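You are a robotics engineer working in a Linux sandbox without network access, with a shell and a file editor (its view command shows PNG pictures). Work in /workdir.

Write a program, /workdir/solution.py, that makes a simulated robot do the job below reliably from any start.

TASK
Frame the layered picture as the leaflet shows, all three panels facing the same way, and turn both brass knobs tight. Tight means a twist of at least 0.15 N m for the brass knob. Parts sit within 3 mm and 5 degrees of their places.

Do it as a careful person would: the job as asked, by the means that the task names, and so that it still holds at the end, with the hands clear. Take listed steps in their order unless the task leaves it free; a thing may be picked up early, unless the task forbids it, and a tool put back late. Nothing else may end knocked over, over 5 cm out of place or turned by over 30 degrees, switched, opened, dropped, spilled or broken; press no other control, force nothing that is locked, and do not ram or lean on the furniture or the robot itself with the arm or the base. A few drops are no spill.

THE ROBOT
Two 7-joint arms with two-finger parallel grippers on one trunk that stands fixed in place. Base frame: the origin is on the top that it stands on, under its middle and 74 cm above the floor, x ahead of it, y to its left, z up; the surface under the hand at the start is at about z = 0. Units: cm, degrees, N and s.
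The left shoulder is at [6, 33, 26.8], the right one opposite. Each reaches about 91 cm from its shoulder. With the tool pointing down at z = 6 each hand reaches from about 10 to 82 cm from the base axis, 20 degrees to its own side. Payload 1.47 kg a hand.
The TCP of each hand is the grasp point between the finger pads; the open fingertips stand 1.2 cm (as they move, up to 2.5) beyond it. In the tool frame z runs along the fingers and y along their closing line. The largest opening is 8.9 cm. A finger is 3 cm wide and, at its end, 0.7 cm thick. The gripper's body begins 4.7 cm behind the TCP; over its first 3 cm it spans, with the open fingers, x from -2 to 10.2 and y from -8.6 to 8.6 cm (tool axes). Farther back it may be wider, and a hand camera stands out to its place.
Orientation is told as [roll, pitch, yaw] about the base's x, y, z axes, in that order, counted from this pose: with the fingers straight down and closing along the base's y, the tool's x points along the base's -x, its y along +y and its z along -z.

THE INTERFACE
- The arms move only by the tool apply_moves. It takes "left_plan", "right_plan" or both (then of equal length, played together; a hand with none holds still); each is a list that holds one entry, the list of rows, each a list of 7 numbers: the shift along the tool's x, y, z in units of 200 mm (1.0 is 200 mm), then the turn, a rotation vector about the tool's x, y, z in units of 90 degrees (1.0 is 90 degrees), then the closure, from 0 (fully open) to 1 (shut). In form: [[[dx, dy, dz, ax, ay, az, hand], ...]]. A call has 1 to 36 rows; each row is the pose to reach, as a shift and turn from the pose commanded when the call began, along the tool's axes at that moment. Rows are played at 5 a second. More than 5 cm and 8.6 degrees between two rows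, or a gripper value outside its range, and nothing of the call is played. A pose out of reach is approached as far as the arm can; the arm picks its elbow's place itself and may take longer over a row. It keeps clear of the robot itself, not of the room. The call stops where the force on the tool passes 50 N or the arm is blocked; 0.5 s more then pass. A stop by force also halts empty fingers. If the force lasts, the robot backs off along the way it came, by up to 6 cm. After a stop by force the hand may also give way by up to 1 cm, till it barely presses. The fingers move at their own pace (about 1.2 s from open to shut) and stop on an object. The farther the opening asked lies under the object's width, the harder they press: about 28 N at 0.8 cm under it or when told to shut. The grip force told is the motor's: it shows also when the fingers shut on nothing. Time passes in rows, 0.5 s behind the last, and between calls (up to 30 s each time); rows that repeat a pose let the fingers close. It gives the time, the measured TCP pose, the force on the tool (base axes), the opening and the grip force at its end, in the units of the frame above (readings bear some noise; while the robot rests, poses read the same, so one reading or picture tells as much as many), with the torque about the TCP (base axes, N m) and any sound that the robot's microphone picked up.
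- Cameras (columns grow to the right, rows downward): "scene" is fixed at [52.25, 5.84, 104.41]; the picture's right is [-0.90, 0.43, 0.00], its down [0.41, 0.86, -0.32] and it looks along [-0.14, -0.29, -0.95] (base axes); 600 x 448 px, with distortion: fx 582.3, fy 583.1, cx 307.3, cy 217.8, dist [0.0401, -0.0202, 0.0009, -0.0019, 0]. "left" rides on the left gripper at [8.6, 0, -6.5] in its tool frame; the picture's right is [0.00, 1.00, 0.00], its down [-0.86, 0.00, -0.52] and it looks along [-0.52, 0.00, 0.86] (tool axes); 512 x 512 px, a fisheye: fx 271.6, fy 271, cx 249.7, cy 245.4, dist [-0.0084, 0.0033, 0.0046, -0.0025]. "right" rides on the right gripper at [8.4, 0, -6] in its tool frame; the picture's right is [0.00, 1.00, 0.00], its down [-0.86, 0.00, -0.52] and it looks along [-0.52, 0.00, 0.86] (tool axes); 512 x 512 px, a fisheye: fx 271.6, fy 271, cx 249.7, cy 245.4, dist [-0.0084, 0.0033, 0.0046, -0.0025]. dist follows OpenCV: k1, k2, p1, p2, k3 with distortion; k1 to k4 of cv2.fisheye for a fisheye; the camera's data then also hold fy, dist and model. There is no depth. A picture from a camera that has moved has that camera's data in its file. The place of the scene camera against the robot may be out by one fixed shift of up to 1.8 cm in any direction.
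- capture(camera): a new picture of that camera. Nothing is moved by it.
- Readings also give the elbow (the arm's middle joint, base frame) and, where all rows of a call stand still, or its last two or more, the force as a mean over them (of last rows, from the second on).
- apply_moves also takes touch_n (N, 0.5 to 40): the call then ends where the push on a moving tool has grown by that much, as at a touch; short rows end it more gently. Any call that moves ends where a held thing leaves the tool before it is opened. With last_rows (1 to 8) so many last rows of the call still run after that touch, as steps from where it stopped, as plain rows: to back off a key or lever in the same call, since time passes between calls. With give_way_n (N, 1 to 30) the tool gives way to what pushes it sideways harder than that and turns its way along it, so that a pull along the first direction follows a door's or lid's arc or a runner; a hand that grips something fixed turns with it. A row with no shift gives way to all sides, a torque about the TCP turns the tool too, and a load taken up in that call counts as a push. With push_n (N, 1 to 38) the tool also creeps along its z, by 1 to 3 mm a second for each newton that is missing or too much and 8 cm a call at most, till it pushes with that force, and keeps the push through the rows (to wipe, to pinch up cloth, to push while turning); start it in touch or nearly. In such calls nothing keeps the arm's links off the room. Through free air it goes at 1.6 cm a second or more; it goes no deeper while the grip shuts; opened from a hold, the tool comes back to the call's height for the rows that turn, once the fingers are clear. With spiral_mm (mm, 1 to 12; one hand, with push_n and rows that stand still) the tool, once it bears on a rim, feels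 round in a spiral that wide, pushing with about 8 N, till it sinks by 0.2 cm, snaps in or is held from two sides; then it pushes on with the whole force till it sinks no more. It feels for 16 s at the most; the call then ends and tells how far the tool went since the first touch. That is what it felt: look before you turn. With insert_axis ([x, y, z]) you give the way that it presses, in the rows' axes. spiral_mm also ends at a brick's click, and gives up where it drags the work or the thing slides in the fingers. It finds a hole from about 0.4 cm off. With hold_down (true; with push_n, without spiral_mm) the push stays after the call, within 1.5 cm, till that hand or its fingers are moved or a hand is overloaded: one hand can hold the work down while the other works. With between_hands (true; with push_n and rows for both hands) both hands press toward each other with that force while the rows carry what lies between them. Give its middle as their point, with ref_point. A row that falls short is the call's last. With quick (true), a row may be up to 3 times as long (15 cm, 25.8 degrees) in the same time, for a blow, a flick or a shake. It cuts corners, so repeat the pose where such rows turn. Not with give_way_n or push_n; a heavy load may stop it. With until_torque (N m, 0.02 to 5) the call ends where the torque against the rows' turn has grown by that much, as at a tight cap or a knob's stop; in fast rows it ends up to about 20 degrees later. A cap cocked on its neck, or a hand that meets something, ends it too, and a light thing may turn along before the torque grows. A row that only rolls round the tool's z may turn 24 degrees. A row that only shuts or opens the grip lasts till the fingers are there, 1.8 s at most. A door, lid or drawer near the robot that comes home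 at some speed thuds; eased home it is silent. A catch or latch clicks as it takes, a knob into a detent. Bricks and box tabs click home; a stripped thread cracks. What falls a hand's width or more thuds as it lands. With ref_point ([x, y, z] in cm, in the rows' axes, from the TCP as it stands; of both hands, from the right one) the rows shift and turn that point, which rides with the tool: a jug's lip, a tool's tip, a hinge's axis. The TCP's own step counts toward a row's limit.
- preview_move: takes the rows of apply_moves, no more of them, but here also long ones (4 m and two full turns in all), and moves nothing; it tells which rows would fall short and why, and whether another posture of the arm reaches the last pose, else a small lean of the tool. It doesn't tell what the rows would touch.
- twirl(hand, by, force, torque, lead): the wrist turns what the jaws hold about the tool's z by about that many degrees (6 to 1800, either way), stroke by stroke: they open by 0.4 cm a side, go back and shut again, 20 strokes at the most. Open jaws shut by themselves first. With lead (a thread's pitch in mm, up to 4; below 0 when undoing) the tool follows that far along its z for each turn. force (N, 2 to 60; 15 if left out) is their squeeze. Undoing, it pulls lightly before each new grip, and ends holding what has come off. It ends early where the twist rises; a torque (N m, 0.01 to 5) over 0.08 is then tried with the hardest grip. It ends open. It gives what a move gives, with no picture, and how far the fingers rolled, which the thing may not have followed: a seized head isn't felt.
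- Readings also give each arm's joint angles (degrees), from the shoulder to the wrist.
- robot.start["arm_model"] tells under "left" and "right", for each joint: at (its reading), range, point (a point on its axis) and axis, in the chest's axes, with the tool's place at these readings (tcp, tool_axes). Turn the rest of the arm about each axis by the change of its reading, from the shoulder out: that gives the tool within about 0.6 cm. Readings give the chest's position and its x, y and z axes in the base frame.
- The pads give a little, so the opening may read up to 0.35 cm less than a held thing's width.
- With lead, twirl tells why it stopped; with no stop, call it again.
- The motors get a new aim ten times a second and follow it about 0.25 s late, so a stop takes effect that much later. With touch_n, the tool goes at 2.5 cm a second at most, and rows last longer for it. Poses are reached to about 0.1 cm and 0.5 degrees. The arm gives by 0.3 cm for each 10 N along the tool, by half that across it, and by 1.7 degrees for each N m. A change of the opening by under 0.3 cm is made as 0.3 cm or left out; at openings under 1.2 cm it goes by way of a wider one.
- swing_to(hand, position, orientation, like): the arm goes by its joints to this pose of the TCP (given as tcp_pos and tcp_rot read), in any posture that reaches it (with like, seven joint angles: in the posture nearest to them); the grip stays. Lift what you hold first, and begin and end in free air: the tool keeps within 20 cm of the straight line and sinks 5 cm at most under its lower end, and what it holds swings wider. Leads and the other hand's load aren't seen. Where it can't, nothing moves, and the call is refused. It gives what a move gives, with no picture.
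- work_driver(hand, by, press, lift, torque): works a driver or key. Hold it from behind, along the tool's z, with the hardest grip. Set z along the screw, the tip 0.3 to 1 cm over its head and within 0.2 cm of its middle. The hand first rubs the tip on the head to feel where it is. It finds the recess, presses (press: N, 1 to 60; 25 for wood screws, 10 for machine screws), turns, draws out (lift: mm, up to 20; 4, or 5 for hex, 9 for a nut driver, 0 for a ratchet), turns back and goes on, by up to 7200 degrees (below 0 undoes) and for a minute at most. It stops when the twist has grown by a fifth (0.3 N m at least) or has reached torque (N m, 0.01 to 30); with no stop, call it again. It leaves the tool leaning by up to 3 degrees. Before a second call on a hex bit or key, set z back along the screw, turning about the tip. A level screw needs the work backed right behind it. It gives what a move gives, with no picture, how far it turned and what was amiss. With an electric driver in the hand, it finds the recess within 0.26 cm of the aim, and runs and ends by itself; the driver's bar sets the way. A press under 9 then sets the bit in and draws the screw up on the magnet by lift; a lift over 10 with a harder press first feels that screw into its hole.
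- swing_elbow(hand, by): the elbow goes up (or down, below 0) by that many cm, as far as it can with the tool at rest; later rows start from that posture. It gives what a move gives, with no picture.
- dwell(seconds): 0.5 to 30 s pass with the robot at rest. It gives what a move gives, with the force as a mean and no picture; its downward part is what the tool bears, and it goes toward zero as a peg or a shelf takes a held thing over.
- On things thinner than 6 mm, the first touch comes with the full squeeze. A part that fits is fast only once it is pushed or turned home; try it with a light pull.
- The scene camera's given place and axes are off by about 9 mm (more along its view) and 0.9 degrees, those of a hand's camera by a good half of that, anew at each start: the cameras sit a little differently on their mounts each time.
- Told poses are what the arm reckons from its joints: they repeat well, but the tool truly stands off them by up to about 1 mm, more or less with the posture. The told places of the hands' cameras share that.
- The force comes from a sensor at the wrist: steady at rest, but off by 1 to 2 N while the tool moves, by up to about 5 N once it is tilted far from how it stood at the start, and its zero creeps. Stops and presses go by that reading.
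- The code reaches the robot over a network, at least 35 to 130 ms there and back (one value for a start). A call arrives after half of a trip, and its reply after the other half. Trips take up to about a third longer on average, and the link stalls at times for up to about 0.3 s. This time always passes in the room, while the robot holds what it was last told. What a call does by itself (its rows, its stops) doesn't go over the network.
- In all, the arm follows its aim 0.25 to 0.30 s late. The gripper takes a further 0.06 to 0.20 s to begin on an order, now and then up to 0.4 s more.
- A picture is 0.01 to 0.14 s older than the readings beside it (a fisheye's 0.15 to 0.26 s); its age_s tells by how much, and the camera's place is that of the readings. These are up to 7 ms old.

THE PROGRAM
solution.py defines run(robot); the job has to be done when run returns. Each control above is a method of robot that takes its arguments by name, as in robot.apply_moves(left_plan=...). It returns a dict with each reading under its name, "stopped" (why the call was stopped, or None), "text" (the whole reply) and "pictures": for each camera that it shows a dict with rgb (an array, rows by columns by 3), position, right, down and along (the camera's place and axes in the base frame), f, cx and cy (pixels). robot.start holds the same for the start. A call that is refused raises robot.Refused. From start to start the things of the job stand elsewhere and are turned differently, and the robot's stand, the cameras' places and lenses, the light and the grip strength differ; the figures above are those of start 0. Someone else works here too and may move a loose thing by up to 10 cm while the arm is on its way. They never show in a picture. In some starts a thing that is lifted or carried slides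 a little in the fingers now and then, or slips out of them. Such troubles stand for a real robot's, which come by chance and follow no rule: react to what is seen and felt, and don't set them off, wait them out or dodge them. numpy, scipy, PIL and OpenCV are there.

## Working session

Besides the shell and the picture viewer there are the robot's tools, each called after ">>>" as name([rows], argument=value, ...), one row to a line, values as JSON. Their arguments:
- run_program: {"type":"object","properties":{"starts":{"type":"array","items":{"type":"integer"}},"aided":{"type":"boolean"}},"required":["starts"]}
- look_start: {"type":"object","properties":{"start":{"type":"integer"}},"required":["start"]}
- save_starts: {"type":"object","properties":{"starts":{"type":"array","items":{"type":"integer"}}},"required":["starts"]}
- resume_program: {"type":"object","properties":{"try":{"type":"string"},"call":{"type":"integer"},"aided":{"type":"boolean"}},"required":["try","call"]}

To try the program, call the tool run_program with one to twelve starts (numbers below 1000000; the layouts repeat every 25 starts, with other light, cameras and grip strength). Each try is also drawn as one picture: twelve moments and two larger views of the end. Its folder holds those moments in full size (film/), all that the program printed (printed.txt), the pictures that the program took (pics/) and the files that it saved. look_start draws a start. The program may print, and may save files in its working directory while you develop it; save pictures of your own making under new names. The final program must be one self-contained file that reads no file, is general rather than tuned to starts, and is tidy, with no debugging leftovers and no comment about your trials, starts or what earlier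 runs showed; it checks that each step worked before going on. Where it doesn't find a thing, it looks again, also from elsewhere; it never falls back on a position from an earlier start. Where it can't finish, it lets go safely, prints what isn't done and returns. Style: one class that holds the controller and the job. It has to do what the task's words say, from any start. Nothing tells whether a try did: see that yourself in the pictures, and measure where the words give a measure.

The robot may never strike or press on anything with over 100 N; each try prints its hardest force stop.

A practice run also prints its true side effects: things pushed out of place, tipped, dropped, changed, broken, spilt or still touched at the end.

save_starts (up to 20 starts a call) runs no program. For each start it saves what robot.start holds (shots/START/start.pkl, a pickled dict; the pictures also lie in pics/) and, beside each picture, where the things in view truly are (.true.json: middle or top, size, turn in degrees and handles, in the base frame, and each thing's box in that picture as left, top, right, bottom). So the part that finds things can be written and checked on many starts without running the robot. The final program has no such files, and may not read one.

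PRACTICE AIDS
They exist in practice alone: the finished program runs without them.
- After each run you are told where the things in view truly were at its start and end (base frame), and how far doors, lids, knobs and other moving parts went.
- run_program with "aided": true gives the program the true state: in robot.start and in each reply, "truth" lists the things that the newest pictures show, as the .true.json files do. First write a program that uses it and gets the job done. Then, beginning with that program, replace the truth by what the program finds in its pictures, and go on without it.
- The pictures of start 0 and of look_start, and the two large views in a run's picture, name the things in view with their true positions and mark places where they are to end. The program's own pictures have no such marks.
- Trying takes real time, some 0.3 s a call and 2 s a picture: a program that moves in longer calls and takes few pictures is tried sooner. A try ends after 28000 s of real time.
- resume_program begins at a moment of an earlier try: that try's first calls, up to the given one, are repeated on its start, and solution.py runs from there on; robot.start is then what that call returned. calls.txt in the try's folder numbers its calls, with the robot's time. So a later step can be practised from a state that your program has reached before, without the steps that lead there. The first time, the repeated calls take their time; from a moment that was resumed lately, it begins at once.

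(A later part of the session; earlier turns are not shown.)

```bash
cd /workdir; d=$(ls -d runs/* | tail -1); echo $d; grep -E "torque|!!|put|examine" $d/log.txt | sed -E 's/ +/ /g; s/apply r \{.until_torque.: //; s/the commanded.*//' | awk '/^ torque/{printf "%s",$0;next}{printf "\n%s",$0}' | cut -c1-230
```

```text
runs/031_start404

 #310 examine knob True m0.69 lead0.0 [ 55.52 -60.04 2.04] err[0.02 0.06 0.04] tilt 0.0/0
 #319 put knob final=False cost1.9 lean0 [ -3. 27. 0. 104. -0. 49. 88.]
 #336 examine knob True m0.71 lead0.0 [ 62.6 -35.94 1.2 ] err[ 0. 0.06 -0. ] tilt 0.0/0
 #344 put knob final=True cost0.9 lean0 [-13. -8. 6. 122. 1. 67. 37.]
 #357 t588 0.08} p[ 48.82 -37.89 20.26] F[0. 1. 2.9] w2.48  torque [-0.05, 0.06, 0.04] [-15. -6. 8. 128. 1. 58. 107.]
 #362 t596 0.08} p[ 48.79 -37.93 20.11] F[0.1 0.6 0.1] w2.52  torque [-0.02, 0.05, 0.04] [-14. -6. 7. 128. 1. 58. 107.]
 #367 t604 0.08} p[ 48.81 -37.9 20.09] F[0.1 0.6 0.3] w2.56  torque [-0.05, 0.08, 0.03] [-12. -6. 6. 128. 1. 58. 108.]
 #372 t612 0.08} p[ 48.8 -37.87 20.03] F[0.1 0.6 0.2] w2.56  torque [-0.07, 0.03, 0.03] [-12. -6. 5. 128. 1. 58. 108.]
 #377 t620 0.08} p[ 48.81 -37.89 19.96] F[0.2 0.3 0. ] w2.59  torque [-0.06, 0.04, 0.04] [-11. -6. 4. 128. 1. 58. 108.]
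 #382 t628 0.08} p[ 48.84 -37.89 19.98] F[-0.5 0.8 0. ] w2.59  torque [-0.06, 0.1, 0.03] [-10. -6. 4. 128. 0. 58. 108.]
 #387 t636 0.08} p[ 48.85 -37.9 19.9 ] F[ 0.1 0.7 -0.1] w2.59  torque [-0.04, 0.07, 0.03] [-10. -5. 3. 128. 1. 58. 108.]
 #392 t644 0.08} p[ 48.79 -37.91 19.91] F[ 0.2 0.7 -0.1] w2.48  torque [-0.06, 0.05, 0.03] [-10. -6. 3. 128. 0. 57. 108.]
 #397 t652 0.08} p[ 48.8 -37.9 19.85] F[0. 0.5 0.1] w2.52  torque [-0.05, 0.06, 0.04] [ -9. -5. 3. 128. 0. 58. 108.]
 #402 t660 0.08} p[ 48.79 -37.89 19.82] F[0.2 0.8 0. ] w2.56  torque [-0.07, 0.07, 0.02] [ -9. -5. 2. 128. 0. 57. 108.]
 #407 t668 0.08} p[ 48.8 -37.9 19.74] F[0.2 0.7 0.1] w2.56  torque [-0.03, 0.07, 0.0] [ -9. -5. 2. 128. 0. 57. 108.]
 #412 t676 0.08} p[ 48.79 -37.89 19.69] F[0.7 0.2 0.1] w2.59  torque [-0.09, -0.01, 0.02] [ -9. -5. 2. 128. 0. 57. 108.]
 #417 t684 0.08} p[ 48.83 -37.92 19.69] F[0.4 1.2 0. ] w2.59  torque [-0.02, 0.07, 0.05] [ -8. -5. 2. 128. 0. 57. 108.]
 #422 t692 0.08} p[ 48.83 -37.87 19.69] F[0.2 1.1 0.1] w2.56  torque [-0.06, 0.06, 0.01] [ -8. -5. 2. 128. 0. 57. 108.]
 #427 t700 0.08} p[ 48.81 -37.93 19.67] F[-0.1 0.6 -0.1] w2.48  torque [-0.06, 0.03, 0.04] [ -8. -5. 2. 128. 0. 57. 108.]
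 #432 t708 0.08} p[ 48.77 -37.89 19.66] F[-0.5 0.8 0.1] w2.52  torque [-0.09, 0.01, 0.04] [ -8. -5. 2. 128. 0. 57. 108.]
 #437 t714 0.08} p[ 48.84 -37.87 19.73] F[0.3 0.8 0.1] w2.56 STOP stopped in row 3 (right hand): the torque grew by the amount asked torque [-0.02, 0.03, 0.05] [ -3. -5. -4. 128. -0. 57. -21.]
 #442 t721 0.25} p[ 48.82 -37.88 19.71] F[0.3 0.7 0.1] w2.48 STOP stopped in row 6 (right hand): the torque grew by the amount asked torque [-0.06, 0.07, -0.03] [ -3. -5. -4. 128. -0. 57. -14.]
 #447 t727 0.25} p[ 48.85 -37.86 19.68] F[1. 0.4 0.2] w2.48 STOP stopped in row 7 (right hand): the torque grew by the amount asked torque [-0.02, 0.0, -0.12] [ -3. -6. -3. 128. -0. 56. -13.]
 #452 t734 0.25} p[ 48.83 -37.87 19.68] F[0.7 0.4 0.1] w2.48 STOP stopped in row 8 (right hand): the torque grew by the amount asked torque [-0.03, 0.01, -0.11] [ -3. -5. -3. 128. -0. 57. -10.]
 #457 t741 0.25} p[ 48.81 -37.86 19.68] F[-0.1 0.1 0.1] w2.48 STOP stopped in row 8 (right hand): the torque grew by the amount asked torque [-0.02, 0.01, 0.05] [ -3. -5. -3. 128. -0. 57. -8.]
 #462 t747 0.25} p[ 48.84 -37.83 19.76] F[0. 0.2 0.1] w2.48 STOP stopped in row 8 (right hand): the torque grew by the amount asked torque [-0.04, 0.02, 0.05] [ -3. -5. -3. 128. -0. 57. -8.]
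 #467 t754 0.25} p[ 48.83 -37.87 19.74] F[0.1 0.6 0.2] w2.48 STOP stopped in row 8 (right hand): the torque grew by the amount asked torque [-0.04, 0.03, 0.04] [ -3. -5. -3. 128. -0. 57. -7.]
 #472 t761 0.25} p[ 48.83 -37.86 19.72] F[0. 0.3 0.3] w2.48 STOP stopped in row 8 (right hand): the torque grew by the amount asked torque [-0.04, 0.0, 0.02] [ -3. -5. -3. 128. -0. 57. -8.]
 #477 t768 0.25} p[ 48.85 -37.85 19.7 ] F[0. 0. 0.4] w2.48 STOP stopped in row 8 (right hand): the torque grew by the amount asked torque [0.0, -0.01, 0.02] [ -3. -5. -3. 128. -0. 57. -8.]
 #482 t775 0.25} p[ 48.85 -37.82 19.68] F[0. 0.3 0.1] w2.48 STOP stopped in row 8 (right hand): the torque grew by the amount asked torque [-0.03, 0.01, 0.02] [ -3. -5. -3. 128. -0. 57. -7.]
 #492 examine knob False m0.25 lead1.6 [ 48.8 -37.83 18.71] err[0. 0.07 0.61] tilt 0.2/0
 #499 examine plinth True m0.59 lead0.0 [ 39.41 -35.35 1.45] err[0.01 0.05 0.05] tilt 0.1/0
 #515 examine knob True m0.53 lead0.0 [ 48.76 -37.82 18.1 ] err[-0.04 0.08 -0. ] tilt 0.0/0
 #522 t822 0.08} p[ 48.78 -37.85 19.74] F[-0.4 0.1 0.8] w2.52 STOP stopped in row 3 (right hand): the torque grew by the amount asked torque [0.0, 0.01, 0.05] [ 2. -5. -9. 128. -1. 57. 34.]
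 #527 t828 0.25} p[ 48.8 -37.83 19.72] F[0. 0.1 0.3] w2.48 STOP stopped in row 4 (right hand): the torque grew by the amount asked torque [-0.02, 0.0, 0.05] [ 5. -5. -11. 128. -1. 57. -42.]
 #532 t834 0.25} p[ 48.82 -37.82 19.7 ] F[0. 0. 0.4] w2.48 STOP stopped in row 4 (right hand): the torque grew by the amount asked torque [0.02, 0.02, 0.04] [ 5. -5. -11. 128. -1. 57. -42.]
 #537 t839 0.25} p[ 48.83 -37.83 19.83] F[-0.5 0. 0.7] w2.48 STOP stopped in row 4 (right hand): the torque grew by the amount asked torque [-0.03, -0.01, 0.04] [ 5. -5. -11. 128. -1. 57. -42.]
 #542 t844 0.25} p[ 48.82 -37.83 19.71] F[0. 0.2 0.3] w2.48 STOP stopped in row 4 (right hand): the torque grew by the amount asked torque [0.0, 0.04, 0.04] [ 5. -5. -11. 128. -1. 57. -42.]
 #547 t850 0.25} p[ 48.81 -37.83 19.71] F[ 0.2 -0.2 0.2] w2.48 STOP stopped in row 4 (right hand): the torque grew by the amount asked torque [0.0, 0.02, 0.04] [ 5. -5. -11. 128. -1. 57. -42.]
 #552 t855 0.25} p[ 48.8 -37.82 19.82] F[0.2 0.2 0.2] w2.48 STOP stopped in row 4 (right hand): the torque grew by the amount asked torque [-0.01, 0.04, 0.01] [ 5. -6. -11. 128. -1. 57. -42.]
 #557 t861 0.25} p[ 48.81 -37.83 19.7 ] F[0.4 0. 0.3] w2.48 STOP stopped in row 4 (right hand): the torque grew by the amount asked torque [0.01, 0.03, 0.04] [ 4. -5. -11. 128. -1. 57. -42.]
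 #562 t866 0.25} p[ 48.81 -37.83 19.81] F[-0.2 -0.1 0.4] w2.48 STOP stopped in row 4 (right hand): the torque grew by the amount asked torque [0.03, -0.03, 0.05] [ 4. -5. -10. 128. -1. 57. -42.]
 #567 t872 0.25} p[ 48.83 -37.83 19.8 ] F[0.1 0.1 0.3] w2.48 STOP stopped in row 4 (right hand): the torque grew by the amount asked torque [0.0, 0.02, 0.03] [ 4. -5. -10. 128. -1. 57. -42.]
 #572 t877 0.25} p[ 48.77 -37.87 19.79] F[ 0. -0.2 0.2] w2.48 STOP stopped in row 4 (right hand): the torque grew by the amount asked torque [0.01, -0.02, -0.01] [ 4. -6. -10. 128. -1. 57. -42.]
 #577 t882 0.25} p[ 48.78 -37.78 19.76] F[ 0.3 -0.4 0.6] w2.48 STOP stopped in row 4 (right hand): the torque grew by the amount asked torque [0.01, 0.03, -0.03] [ 4. -6. -10. 128. -1. 57. -41.]
 #582 t888 0.25} p[ 48.85 -37.77 19.75] F[-0.4 -0.5 0.8] w2.48 STOP stopped in row 4 (right hand): the torque grew by the amount asked torque [0.01, 0.01, 0.03] [ 4. -5. -10. 128. -1. 57. -42.]
 #587 t893 0.25} p[ 48.79 -37.82 19.77] F[ 0. -0.4 0.2] w2.48 STOP stopped in row 4 (right hand): the torque grew by the amount asked torque [0.02, -0.02, 0.01] [ 4. -6. -10. 128. -1. 57. -41.]
 #592 t899 0.25} p[ 48.82 -37.83 19.73] F[ 0.3 -0.3 0. ] w2.48 STOP stopped in row 4 (right hand): the torque grew by the amount asked torque [0.03, 0.01, 0.04] [ 4. -6. -10. 128. -1. 57. -41.]
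 #597 t904 0.25} p[ 48.75 -37.85 19.7 ] F[ 0.1 -0.4 0.3] w2.48 STOP stopped in row 4 (right hand): the torque grew by the amount asked torque [0.02, 0.03, 0.03] [ 4. -6. -10. 128. -1. 57. -41.]
 #602 t910 0.25} p[ 48.78 -37.85 19.82] F[ 0. -0.5 0.4] w2.48 STOP stopped in row 4 (right hand): the torque grew by the amount asked torque [0.02, 0.01, 0.02] [ 4. -6. -10. 128. -1. 57. -41.]
 #607 t915 0.25} p[ 48.77 -37.85 19.73] F[-0.1 -0.4 0.1] w2.48 STOP stopped in row 4 (right hand): the torque grew by the amount asked torque [0.0, -0.02, 0.01] [ 3. -6. -10. 128. -1. 57. -41.]
 #612 t921 0.25} p[ 48.79 -37.84 19.71] F[-0.1 0. 0.3] w2.48 STOP stopped in row 4 (right hand): the torque grew by the amount asked torque [-0.01, 0.0, 0.03] [ 3. -6. -10. 128. -1. 57. -41.]
 #617 t926 0.25} p[ 48.82 -37.84 19.77] F[ 0.1 -0.2 0.4] w2.48 STOP stopped in row 4 (right hand): the torque grew by the amount asked torque [0.04, 0.02, 0.03] [ 3. -6. -9. 128. -1. 57. -41.]
 #622 t931 0.25} p[ 48.84 -37.83 19.75] F[-0.2 -0.1 0.3] w2.48 STOP stopped in row 4 (right hand): the torque grew by the amount asked torque [0.03, 0.01, 0.03] [ 3. -6. -9. 128. -1. 57. -41.]
 #627 t937 0.25} p[ 48.79 -37.83 19.73] F[ 0. -0.4 0.2] w2.48 STOP stopped in row 4 (right hand): the torque grew by the amount asked torque [0.03, 0.02, 0.03] [ 3. -6. -9. 128. -1. 57. -41.]
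 #632 t942 0.25} p[ 48.8 -37.82 19.72] F[ 0.4 -0.2 0.2] w2.48 STOP stopped in row 4 (right hand): the torque grew by the amount asked torque [0.02, 0.02, 0.03] [ 3. -6. -9. 128. -1. 57. -41.]
 #637 t948 0.25} p[ 48.81 -37.82 19.71] F[ 0. -0.3 0.3] w2.48 STOP stopped in row 4 (right hand): the torque grew by the amount asked torque [0.02, -0.01, 0.04] [ 3. -6. -9. 128. -1. 57. -40.]
 #642 t953 0.25} p[ 48.75 -37.86 19.79] F[ 0.2 -0.3 0.7] w2.48 STOP stopped in row 4 (right hand): the torque grew by the amount asked torque [0.02, 0.02, 0.03] [ 3. -6. -9. 128. -1. 57. -40.]
 #647 t959 0.25} p[ 48.76 -37.85 19.78] F[-0.1 -0.3 0.4] w2.48 STOP stopped in row 4 (right hand): the torque grew by the amount asked torque [0.04, 0.02, 0.07] [ 3. -6. -9. 128. -1. 57. -40.]
 #657 examine knob True m0.52 lead0.0 [ 48.78 -37.87 18.1 ] err[-0.02 0.03 -0. ] tilt 0.0/0
 #664 t977 0.08} p[ 48.83 -37.8 19.73] F[ 0.1 -0.6 0.4] w2.48 STOP stopped in row 2 (right hand): the torque grew by the amount asked torque [0.04, 0.01, 0.06] [-12. -5. 6. 128. 1. 57. -41.]
 #669 t983 0.25} p[ 48.77 -37.83 19.72] F[ 0.1 -0.7 0.1] w2.52 STOP stopped in row 2 (right hand): the torque grew by the amount asked torque [0.06, 0.0, 0.04] [ -8. -6. 2. 128. 0. 57. -111.]
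 #674 t988 0.25} p[ 48.78 -37.83 19.71] F[ 0.2 -0.7 0.2] w2.52 STOP stopped in row 2 (right hand): the torque grew by the amount asked torque [0.03, 0.04, 0.06] [ -8. -6. 2. 128. 0. 57. -111.]
 #679 t993 0.25} p[ 48.76 -37.87 19.78] F[ 0.1 -0.7 0.2] w2.52 STOP stopped in row 2 (right hand): the torque grew by the amount asked torque [0.04, 0.0, 0.05] [ -8. -6. 2. 128. 0. 57. -111.]
 #684 t999 0.25} p[ 48.76 -37.86 19.76] F[ 0.2 -0.4 0. ] w2.52 STOP stopped in row 2 (right hand): the torque grew by the amount asked torque [0.0, 0.01, 0.05] [ -8. -6. 2. 128. 0. 57. -111.]
 #689 t1004 0.25} p[ 48.76 -37.86 19.75] F[ 0.3 -0.5 0.1] w2.52 STOP stopped in row 3 (right hand): the torque grew by the amount asked torque [0.02, 0.03, 0.06] [ -8. -6. 2. 128. 0. 57. -110.]
 #694 t1009 0.25} p[ 48.76 -37.86 19.74] F[ 0.3 -0.5 0.1] w2.52 STOP stopped in row 2 (right hand): the torque grew by the amount asked torque [0.01, 0.03, 0.06] [ -8. -6. 2. 128. 0. 57. -110.]
 #699 t1014 0.25} p[ 48.79 -37.84 19.71] F[ 0.5 -0.5 0.1] w2.52 STOP stopped in row 3 (right hand): the torque grew by the amount asked torque [0.01, 0.07, 0.06] [ -8. -6. 2. 128. 0. 57. -110.]
 #704 t1019 0.25} p[ 48.79 -37.83 19.83] F[ 0.2 -0.5 0.3] w2.52 STOP stopped in row 3 (right hand): the torque grew by the amount asked torque [0.02, 0.02, 0.05] [ -8. -6. 2. 128. 0. 57. -110.]
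 #709 t1024 0.25} p[ 48.78 -37.83 19.8 ] F[ 0.4 -0.6 0.2] w2.52 STOP stopped in row 3 (right hand): the torque grew by the amount asked torque [0.01, 0.05, 0.06] [ -8. -6. 1. 128. -0. 57. -110.]
 #714 t1029 0.25} p[ 48.78 -37.83 19.79] F[ 0.2 -0.6 0. ] w2.52 STOP stopped in row 3 (right hand): the torque grew by the amount asked torque [0.02, 0.03, 0.06] [ -8. -6. 1. 128. -0. 57. -110.]
 #719 t1034 0.25} p[ 48.78 -37.83 19.78] F[-0.5 -0.3 0.6] w2.52 STOP stopped in row 2 (right hand): the torque grew by the amount asked torque [0.03, 0.03, 0.06] [ -8. -6. 1. 128. -0. 57. -110.]
 #724 t1039 0.25} p[ 48.78 -37.83 19.77] F[-0.3 -0.4 0.1] w2.52 STOP stopped in row 2 (right hand): the torque grew by the amount asked torque [0.02, -0.02, 0.06] [ -8. -5. 1. 128. 0. 57. -110.]
 #729 t1044 0.25} p[ 48.78 -37.83 19.76] F[-0.1 -0.4 0.2] w2.52 STOP stopped in row 2 (right hand): the torque grew by the amount asked torque [0.0, 0.02, 0.06] [ -7. -5. 1. 128. 0. 57. -111.]
 #734 t1050 0.25} p[ 48.78 -37.83 19.75] F[-0.4 -0.6 0.3] w2.52 STOP stopped in row 2 (right hand): the torque grew by the amount asked torque [0.03, -0.01, 0.08] [ -7. -5. 1. 128. 0. 57. -111.]
 #739 t1055 0.25} p[ 48.77 -37.79 19.74] F[ 0.1 -0.5 0.1] w2.52 STOP stopped in row 2 (right hand): the torque grew by the amount asked torque [0.02, 0.02, 0.07] [ -7. -5. 1. 128. 0. 57. -110.]
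 #744 t1060 0.25} p[ 48.76 -37.79 19.73] F[-0.2 -0.5 0.1] w2.52 STOP stopped in row 2 (right hand): the torque grew by the amount asked torque [0.01, -0.01, 0.06] [ -7. -5. 1. 128. 0. 57. -110.]
 #749 t1065 0.25} p[ 48.77 -37.79 19.72] F[-0.2 -0.7 0.1] w2.52 STOP stopped in row 2 (right hand): the torque grew by the amount asked torque [0.05, -0.02, 0.06] [ -7. -5. 1. 128. 0. 57. -110.]
 #754 t1070 0.25} p[ 48.77 -37.79 19.71] F[ 0. -0.5 0.1] w2.48 STOP stopped in row 2 (right hand): the torque grew by the amount asked torque [0.01, 0.01, 0.07] [ -7. -5. 1. 128. 0. 57. -111.]
 #759 t1075 0.25} p[ 48.77 -37.83 19.78] F[-0.1 -0.3 0.3] w2.48 STOP stopped in row 2 (right hand): the torque grew by the amount asked torque [0.02, -0.01, 0.07] [ -7. -5. 0. 128. 0. 58. -111.]
 #764 t1080 0.25} p[ 48.77 -37.83 19.77] F[ 0.1 -0.8 0.1] w2.48 STOP stopped in row 2 (right hand): the torque grew by the amount asked torque [0.02, 0.03, 0.07] [ -7. -5. 0. 128. -0. 58. -111.]
 #769 t1086 0.25} p[ 48.77 -37.82 19.75] F[ 0.2 -0.2 0.1] w2.52 STOP stopped in row 2 (right hand): the torque grew by the amount asked torque [-0.03, 0.0, 0.08] [ -7. -5. 0. 128. -0. 57. -110.]
 #774 t1091 0.25} p[ 48.77 -37.81 19.74] F[ 0. -0.3 0.2] w2.52 STOP stopped in row 2 (right hand): the torque grew by the amount asked torque [0.0, 0.04, 0.08] [ -7. -5. 0. 128. -0. 57. -110.]
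 #779 t1096 0.25} p[ 48.77 -37.81 19.75] F[ 0. -0.5 0.4] w2.48 STOP stopped in row 2 (right hand): the torque grew by the amount asked torque [0.02, 0.0, 0.09] [ -7. -5. 0. 128. -0. 57. -110.]
 #784 t1101 0.25} p[ 48.78 -37.8 19.74] F[ 0.4 -0.4 0.2] w2.48 STOP stopped in row 2 (right hand): the torque grew by the amount asked torque [0.01, 0.03, 0.08] [ -7. -5. 0. 128. -0. 57. -110.]
 #789 t1106 0.25} p[ 48.78 -37.79 19.73] F[ 0.4 -0.4 0.2] w2.52 STOP stopped in row 2 (right hand): the torque grew by the amount asked torque [0.0, 0.03, 0.07] [ -6. -5. 0. 128. -0. 57. -110.]
 #799 examine knob True m0.61 lead0.0 [ 48.81 -37.84 18.12] err[0.01 0.06 0.02] tilt 0.0/0
 #806 t1126 0.08} p[ 48.84 -37.84 19.75] F[0.1 0. 0.7] w2.52 STOP stopped in row 2 (right hand): the torque grew by the amount asked torque [0.0, 0.01, 0.04] [ -8. -5. 1. 128. 0. 57. -2.]
 #811 t1132 0.25} p[ 48.79 -37.87 19.72] F[ 0. -0.3 0.2] w2.48 STOP stopped in row 3 (right hand): the torque grew by the amount asked torque [0.0, -0.02, 0.04] [ -4. -5. -2. 128. -0. 57. -76.]
< truncated lines 93-283 >
...he torque grew by the amount asked torque [-0.13, -0.01, 0.04] [ -4. -5. -2. 128. -0. 57. -67.]
 #1820 t2266 0.25} p[ 48.79 -37.9 19.76] F[-0.7 1.2 1.2] w2.48 STOP stopped in row 5 (right hand): the torque grew by the amount asked torque [-0.12, -0.02, 0.04] [ -4. -5. -2. 128. -0. 57. -67.]
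 #1825 t2272 0.25} p[ 48.8 -37.87 19.75] F[-0.4 0.9 1.3] w2.48 STOP stopped in row 5 (right hand): the torque grew by the amount asked torque [-0.15, -0.04, 0.06] [ -4. -5. -2. 128. -0. 57. -67.]
 #1830 t2278 0.25} p[ 48.81 -37.85 19.74] F[-0.3 1. 1.3] w2.48 STOP stopped in row 6 (right hand): the torque grew by the amount asked torque [-0.12, 0.01, 0.06] [ -4. -5. -2. 128. -0. 57. -67.]
 #1835 t2284 0.25} p[ 48.83 -37.8 19.71] F[-0.1 0.9 1.2] w2.48 STOP stopped in row 5 (right hand): the torque grew by the amount asked torque [-0.12, 0.0, 0.05] [ -4. -5. -2. 128. -0. 57. -67.]
 #1840 t2289 0.25} p[ 48.81 -37.87 19.7 ] F[-0.4 0.7 1.5] w2.48 STOP stopped in row 5 (right hand): the torque grew by the amount asked torque [-0.11, -0.03, 0.07] [ -4. -5. -2. 128. -0. 57. -67.]
 #1845 t2295 0.25} p[ 48.82 -37.85 19.8 ] F[-0.5 0.7 1.1] w2.48 STOP stopped in row 5 (right hand): the torque grew by the amount asked torque [-0.11, -0.01, 0.08] [ -4. -5. -3. 128. -0. 57. -67.]
 #1850 t2300 0.25} p[ 48.83 -37.83 19.79] F[-0.4 0.8 1.2] w2.48 STOP stopped in row 6 (right hand): the torque grew by the amount asked torque [-0.12, -0.01, 0.05] [ -4. -5. -3. 128. -0. 57. -67.]
 #1855 t2306 0.25} p[ 48.78 -37.85 19.76] F[0. 0.8 1.4] w2.48 STOP stopped in row 5 (right hand): the torque grew by the amount asked torque [-0.16, -0.01, 0.06] [ -4. -6. -3. 128. -0. 57. -67.]
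 #1860 t2312 0.25} p[ 48.8 -37.83 19.74] F[-0.2 0.9 1. ] w2.48 STOP stopped in row 6 (right hand): the torque grew by the amount asked torque [-0.13, -0.02, 0.09] [ -4. -5. -3. 128. -0. 57. -67.]
 #1865 t2318 0.25} p[ 48.8 -37.82 19.73] F[-0.4 0.8 1.4] w2.48 STOP stopped in row 6 (right hand): the torque grew by the amount asked torque [-0.14, 0.01, 0.02] [ -4. -5. -3. 128. -0. 57. -66.]
 #1870 t2324 0.25} p[ 48.83 -37.8 19.71] F[-0.5 0.8 1.3] w2.48 STOP stopped in row 6 (right hand): the torque grew by the amount asked torque [-0.11, -0.01, 0.06] [ -3. -5. -3. 128. -0. 57. -66.]
 #1875 t2329 0.25} p[ 48.79 -37.85 19.71] F[0. 0.5 1.4] w2.48 STOP stopped in row 6 (right hand): the torque grew by the amount asked torque [-0.13, -0.03, 0.05] [ -3. -5. -3. 128. -0. 57. -67.]
 #1880 t2335 0.25} p[ 48.82 -37.8 19.81] F[-0.4 1.2 1.4] w2.48 STOP stopped in row 6 (right hand): the torque grew by the amount asked torque [-0.14, -0.02, 0.03] [ -3. -6. -3. 128. -0. 57. -66.]
 #1885 t2341 0.25} p[ 48.78 -37.87 19.77] F[-0.4 0.4 1.3] w2.48 STOP stopped in row 6 (right hand): the torque grew by the amount asked torque [-0.1, 0.0, 0.0] [ -3. -6. -3. 128. -0. 57. -67.]
 #1890 t2347 0.25} p[ 48.79 -37.84 19.75] F[-0.4 1. 1.2] w2.48 STOP stopped in row 6 (right hand): the torque grew by the amount asked torque [-0.13, -0.01, 0.07] [ -3. -6. -3. 128. -0. 57. -67.]
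 #1895 t2352 0.25} p[ 48.8 -37.82 19.74] F[-0.3 0.8 1.1] w2.48 STOP stopped in row 6 (right hand): the torque grew by the amount asked torque [-0.16, -0.05, 0.04] [ -3. -5. -3. 128. -0. 57. -66.]
 #1900 t2358 0.25} p[ 48.8 -37.87 19.73] F[-0.9 1.2 1. ] w2.48 STOP stopped in row 6 (right hand): the torque grew by the amount asked torque [-0.15, -0.04, 0.04] [ -3. -5. -3. 128. -0. 57. -67.]
 #1905 t2364 0.25} p[ 48.81 -37.85 19.71] F[-0.6 0.7 1.5] w2.48 STOP stopped in row 6 (right hand): the torque grew by the amount asked torque [-0.15, -0.05, 0.08] [ -3. -5. -4. 128. -0. 57. -66.]
 #1910 t2370 0.25} p[ 48.83 -37.81 19.8 ] F[-0.1 1. 1.2] w2.48 STOP stopped in row 6 (right hand): the torque grew by the amount asked torque [-0.13, -0.01, 0.08] [ -3. -6. -4. 128. -0. 57. -66.]
 #1915 t2376 0.25} p[ 48.79 -37.88 19.78] F[-0.2 0.5 1.6] w2.48 STOP stopped in row 6 (right hand): the torque grew by the amount asked torque [-0.17, -0.03, 0.06] [ -3. -6. -4. 128. -0. 57. -66.]
 #1920 t2381 0.25} p[ 48.81 -37.84 19.76] F[-0.1 0.9 1.2] w2.48 STOP stopped in row 6 (right hand): the torque grew by the amount asked torque [-0.14, 0.02, 0.04] [ -3. -6. -4. 128. -1. 57. -66.]
 #1925 t2388 0.25} p[ 48.81 -37.84 19.75] F[-0.4 0.4 1.5] w2.48 STOP stopped in row 6 (right hand): the torque grew by the amount asked torque [-0.14, 0.01, 0.04] [ -3. -6. -4. 128. -1. 57. -66.]
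 #1935 examine knob True m0.55 lead0.0 [ 48.82 -37.91 18.1 ] err[ 0.02 -0.01 -0. ] tilt 0.0/0
 #1942 t2407 0.08} p[ 48.79 -37.91 19.71] F[-1. 1.3 1.5] w2.56 STOP stopped in row 3 (right hand): the torque grew by the amount asked torque [-0.16, -0.06, 0.04] [-12. -5. 5. 128. 1. 57. 12.]
 #1947 t2414 0.25} p[ 48.82 -37.82 19.69] F[-0.5 0.8 1.5] w2.48 STOP stopped in row 6 (right hand): the torque grew by the amount asked torque [-0.18, -0.05, 0.02] [ -8. -5. 1. 128. 0. 57. -67.]
 #1952 t2420 0.25} p[ 48.8 -37.87 19.78] F[-0.2 0.7 1.2] w2.48 STOP stopped in row 6 (right hand): the torque grew by the amount asked torque [-0.17, -0.09, 0.05] [ -8. -6. 1. 128. 0. 57. -66.]
 #1957 t2426 0.25} p[ 48.81 -37.85 19.77] F[-0.4 1. 1.1] w2.48 STOP stopped in row 6 (right hand): the torque grew by the amount asked torque [-0.15, -0.02, 0.05] [ -7. -5. 1. 128. -0. 57. -66.]
 #1962 t2431 0.25} p[ 48.82 -37.84 19.75] F[-0.8 0.8 1.5] w2.48 STOP stopped in row 6 (right hand): the torque grew by the amount asked torque [-0.16, -0.05, 0.05] [ -7. -5. 1. 128. -0. 57. -66.]
 #1967 t2437 0.25} p[ 48.83 -37.82 19.74] F[-0.5 1.3 1.3] w2.48 STOP stopped in row 6 (right hand): the torque grew by the amount asked torque [-0.16, -0.02, 0.06] [ -7. -5. 1. 128. -0. 57. -66.]
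 #1972 t2443 0.25} p[ 48.81 -37.8 19.71] F[-0.2 1.1 1.2] w2.48 STOP stopped in row 6 (right hand): the torque grew by the amount asked torque [-0.14, -0.01, 0.06] [ -7. -5. 0. 128. -0. 57. -66.]
 #1977 t2449 0.25} p[ 48.81 -37.84 19.8 ] F[-0.4 0.9 1.4] w2.48 STOP stopped in row 6 (right hand): the torque grew by the amount asked torque [-0.14, -0.06, 0.02] [ -7. -5. 0. 128. 0. 57. -66.]
 #1982 t2454 0.25} p[ 48.82 -37.82 19.79] F[-0.3 0.9 0.8] w2.48 STOP stopped in row 6 (right hand): the torque grew by the amount asked torque [-0.12, -0.05, 0.04] [ -6. -5. 0. 128. 0. 57. -66.]
 #1987 t2460 0.25} p[ 48.8 -37.84 19.78] F[-0.6 1. 0.9] w2.48 STOP stopped in row 6 (right hand): the torque grew by the amount asked torque [-0.15, -0.08, 0.04] [ -6. -5. -0. 128. -0. 57. -66.]
 #1992 t2466 0.25} p[ 48.8 -37.83 19.76] F[-0.2 1.1 1. ] w2.48 STOP stopped in row 6 (right hand): the torque grew by the amount asked torque [-0.16, -0.04, 0.06] [ -6. -5. -0. 128. -0. 57. -66.]
 #1997 t2472 0.25} p[ 48.82 -37.81 19.75] F[-0.5 1.2 0.9] w2.48 STOP stopped in row 6 (right hand): the torque grew by the amount asked torque [-0.14, -0.04, 0.06] [ -6. -5. -0. 128. -0. 57. -66.]
 #2002 t2477 0.25} p[ 48.8 -37.84 19.74] F[-0.5 0.8 1.3] w2.48 STOP stopped in row 6 (right hand): the torque grew by the amount asked torque [-0.15, -0.04, 0.07] [ -6. -5. -0. 128. -0. 57. -66.]
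 #2007 t2483 0.25} p[ 48.82 -37.81 19.72] F[-0.1 0.8 0.9] w2.48 STOP stopped in row 6 (right hand): the torque grew by the amount asked torque [-0.11, -0.04, 0.05] [ -6. -5. -1. 128. -0. 57. -66.]
 #2012 t2489 0.25} p[ 48.79 -37.87 19.78] F[-0.2 0.8 1.4] w2.48 STOP stopped in row 6 (right hand): the torque grew by the amount asked torque [-0.13, 0.0, 0.07] [ -6. -5. -1. 128. -0. 57. -66.]
 #2017 t2494 0.25} p[ 48.8 -37.85 19.77] F[-0.4 0.8 0.8] w2.48 STOP stopped in row 6 (right hand): the torque grew by the amount asked torque [-0.1, -0.02, 0.09] [ -6. -5. -1. 128. -0. 57. -66.]
 #2022 t2500 0.25} p[ 48.81 -37.8 19.76] F[-0.2 0.7 1. ] w2.48 STOP stopped in row 6 (right hand): the torque grew by the amount asked torque [-0.07, -0.03, 0.07] [ -5. -5. -1. 128. -0. 57. -66.]
 #2027 t2506 0.25} p[ 48.79 -37.83 19.74] F[-0.5 0.6 1.1] w2.48 STOP stopped in row 6 (right hand): the torque grew by the amount asked torque [-0.1, -0.02, 0.04] [ -5. -5. -1. 128. -0. 57. -66.]
 #2032 t2512 0.25} p[ 48.8 -37.81 19.73] F[-0.5 0.7 1. ] w2.48 STOP stopped in row 6 (right hand): the torque grew by the amount asked torque [-0.12, -0.06, 0.06] [ -5. -5. -1. 128. -0. 57. -66.]
 #2037 t2518 0.25} p[ 48.8 -37.83 19.72] F[-0.2 0.7 0.9] w2.48 STOP stopped in row 6 (right hand): the torque grew by the amount asked torque [-0.09, -0.03, 0.05] [ -5. -5. -2. 128. -0. 57. -66.]
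 #2042 t2524 0.25} p[ 48.82 -37.83 19.78] F[-0.1 0.5 0.7] w2.48 STOP stopped in row 6 (right hand): the torque grew by the amount asked torque [-0.09, -0.02, 0.08] [ -5. -5. -2. 128. -0. 57. -65.]
 #2047 t2529 0.25} p[ 48.82 -37.82 19.76] F[-0.7 0.4 1.3] w2.48 STOP stopped in row 6 (right hand): the torque grew by the amount asked torque [-0.11, -0.03, 0.06] [ -5. -5. -2. 128. -0. 57. -65.]
 #2052 t2535 0.25} p[ 48.83 -37.8 19.75] F[-0.7 0.9 1.1] w2.48 STOP stopped in row 6 (right hand): the torque grew by the amount asked torque [-0.09, -0.07, 0.06] [ -4. -5. -2. 128. -0. 57. -65.]
 #2057 t2541 0.25} p[ 48.8 -37.82 19.73] F[-0.3 0.6 1.1] w2.48 STOP stopped in row 6 (right hand): the torque grew by the amount asked torque [-0.08, -0.05, 0.04] [ -4. -5. -2. 128. -1. 57. -66.]
 #2062 t2546 0.25} p[ 48.82 -37.81 19.71] F[-0.3 0.7 1.1] w2.48 STOP stopped in row 6 (right hand): the torque grew by the amount asked torque [-0.1, -0.02, 0.06] [ -4. -5. -2. 128. -0. 57. -66.]
 #2067 t2552 0.25} p[ 48.79 -37.86 19.81] F[-0.1 0.5 1.2] w2.48 STOP stopped in row 6 (right hand): the torque grew by the amount asked torque [-0.09, 0.0, 0.07] [ -4. -5. -2. 128. -0. 57. -66.]
 #2077 examine knob True m0.52 lead0.0 [ 48.79 -37.88 18.09] err[-0.01 0.02 -0.01] tilt 0.0/0
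 #2084 t2573 0.08} p[ 48.79 -37.88 19.72] F[-0.3 0.7 1.1] w2.56 STOP stopped in row 3 (right hand): the torque grew by the amount asked torque [-0.07, -0.05, 0.03] [ -8. -6. 2. 128. 0. 57. 12.]
 #2089 t2580 0.25} p[ 48.8 -37.89 19.7 ] F[-1. 0.7 0.9] w2.48 STOP stopped in row 6 (right hand): the torque grew by the amount asked torque [-0.07, -0.09, 0.06] [ -4. -5. -2. 128. -0. 57. -66.]
 #2094 t2586 0.25} p[ 48.8 -37.84 19.8 ] F[-0.6 0.9 0.9] w2.48 STOP stopped in row 6 (right hand): the torque grew by the amount asked torque [-0.1, -0.08, 0.06] [ -4. -5. -2. 128. -0. 57. -66.]
 #2099 t2592 0.25} p[ 48.81 -37.84 19.79] F[-0.7 0.4 0.6] w2.48 STOP stopped in row 6 (right hand): the torque grew by the amount asked torque [-0.05, -0.08, 0.05] [ -4. -5. -2. 128. -0. 57. -65.]
 #2104 t2598 0.25} p[ 48.79 -37.85 19.78] F[-0.5 0.6 0.7] w2.48 STOP stopped in row 6 (right hand): the torque grew by the amount asked torque [-0.06, -0.06, 0.08] [ -4. -5. -2. 128. -0. 57. -65.]
 #2109 t2604 0.25} p[ 48.81 -37.82 19.75] F[-0.4 0.8 0.5] w2.48 STOP stopped in row 6 (right hand): the torque grew by the amount asked torque [-0.09, -0.07, 0.04] [ -4. -5. -2. 128. -0. 57. -66.]
 #2114 t2610 0.25} p[ 48.78 -37.89 19.73] F[-0.7 0.8 0.8] w2.48 STOP stopped in row 6 (right hand): the torque grew by the amount asked torque [-0.07, -0.04, 0.06] [ -4. -5. -2. 128. -0. 57. -65.]
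 #2119 t2616 0.25} p[ 48.79 -37.86 19.72] F[-0.8 0.5 0.7] w2.48 STOP stopped in row 6 (right hand): the torque grew by the amount asked torque [-0.06, -0.09, 0.04] [ -4. -5. -3. 128. -0. 57. -65.]
 #2124 t2622 0.25} p[ 48.8 -37.85 19.78] F[-0.4 0.5 0.9] w2.48 STOP stopped in row 6 (right hand): the torque grew by the amount asked torque [-0.07, -0.06, 0.06] [ -4. -5. -3. 128. -1. 57. -65.]
 #2129 t2628 0.25} p[ 48.81 -37.84 19.76] F[-1.3 0.4 1.1] w2.48 STOP stopped in row 6 (right hand): the torque grew by the amount asked torque [-0.09, -0.09, 0.05] [ -4. -5. -3. 128. -1. 57. -65.]
 #2134 t2634 0.25} p[ 48.84 -37.81 19.74] F[-1. 0.6 1.1] w2.48 STOP stopped in row 6 (right hand): the torque grew by the amount asked torque [-0.08, -0.1, 0.05] [ -3. -5. -3. 128. -1. 57. -65.]
 #2139 t2640 0.25} p[ 48.81 -37.86 19.73] F[-0.6 0.4 0.8] w2.48 STOP stopped in row 6 (right hand): the torque grew by the amount asked torque [-0.09, -0.13, 0.05] [ -3. -5. -3. 128. -0. 57. -66.]
 #2144 t2647 0.25} p[ 48.81 -37.83 19.72] F[-1. 0.8 1.3] w2.48 STOP stopped in row 6 (right hand): the torque grew by the amount asked torque [-0.12, -0.08, 0.07] [ -3. -5. -3. 128. -0. 57. -65.]
 #2149 t2652 0.25} p[ 48.8 -37.86 19.71] F[-1.1 0.9 1.1] w2.48 STOP stopped in row 6 (right hand): the torque grew by the amount asked torque [-0.09, -0.08, 0.03] [ -3. -5. -3. 128. -0. 57. -65.]
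 #2154 t2658 0.25} p[ 48.83 -37.84 19.79] F[-0.5 0.5 1. ] w2.48 STOP stopped in row 6 (right hand): the torque grew by the amount asked torque [-0.04, -0.02, 0.07] [ -3. -5. -3. 128. -0. 57. -65.]
 #2159 t2664 0.25} p[ 48.8 -37.87 19.75] F[-0.8 0.4 1.2] w2.48 STOP stopped in row 6 (right hand): the torque grew by the amount asked torque [-0.1, -0.09, 0.07] [ -3. -5. -3. 128. -0. 57. -65.]
 #2164 t2670 0.25} p[ 48.82 -37.84 19.74] F[-0.8 0.7 0.9] w2.48 STOP stopped in row 6 (right hand): the torque grew by the amount asked torque [-0.08, -0.11, 0.06] [ -3. -5. -3. 128. -0. 57. -65.]
 #2169 t2676 0.25} p[ 48.8 -37.87 19.71] F[-0.7 0.6 1. ] w2.48 STOP stopped in row 6 (right hand): the torque grew by the amount asked torque [-0.08, -0.12, 0.04] [ -3. -5. -3. 128. -1. 57. -65.]
 #2174 t2682 0.25} p[ 48.82 -37.81 19.79] F[-0.8 0.6 0.8] w2.48 STOP stopped in row 6 (right hand): the torque grew by the amount asked torque [-0.06, -0.09, 0.05] [ -3. -5. -3. 128. -1. 57. -65.]
 #2179 t2688 0.25} p[ 48.82 -37.86 19.77] F[-0.7 0.5 0.8] w2.48 STOP stopped in row 6 (right hand): the torque grew by the amount asked torque [-0.08, -0.14, 0.04] [ -3. -5. -4. 128. -0. 57. -65.]
 #2184 t2695 0.25} p[ 48.83 -37.85 19.76] F[-0.9 0.1 1.2] w2.48 STOP stopped in row 6 (right hand): the torque grew by the amount asked torque [-0.07, -0.1, 0.05] [ -3. -5. -4. 128. -0. 57. -65.]
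 #2189 t2700 0.25} p[ 48.79 -37.86 19.75] F[-0.6 0.5 1.2] w2.48 STOP stopped in row 6 (right hand): the torque grew by the amount asked torque [-0.1, -0.07, 0.08] [ -3. -5. -4. 128. -0. 57. -64.]
 #2194 t2707 0.25} p[ 48.81 -37.84 19.74] F[-0.4 0.7 1.2] w2.48 STOP stopped in row 6 (right hand): the torque grew by the amount asked torque [-0.07, 0.0, 0.1] [ -3. -5. -4. 128. -1. 57. -64.]
 #2199 t2713 0.25} p[ 48.79 -37.86 19.72] F[-0.5 0.8 1.2] w2.48 STOP stopped in row 6 (right hand): the torque grew by the amount asked torque [-0.1, -0.03, 0.06] [ -3. -5. -4. 128. -1. 57. -65.]
 #2204 t2719 0.25} p[ 48.8 -37.83 19.71] F[-0.6 1. 1. ] w2.48 STOP stopped in row 6 (right hand): the torque grew by the amount asked torque [-0.12, -0.1, 0.04] [ -2. -5. -4. 128. -1. 57. -65.]
 #2209 t2725 0.25} p[ 48.8 -37.88 19.79] F[-0.6 0.8 1.1] w2.48 STOP stopped in row 6 (right hand): the torque grew by the amount asked torque [-0.13, -0.07, 0.06] [ -2. -5. -4. 128. -1. 57. -64.]
!! Stopping: the knob could not be brought to its place. Not in place yet: knob, knob.
!! done 6 calls 2215 pics 53 real 3862 cpu 80
```

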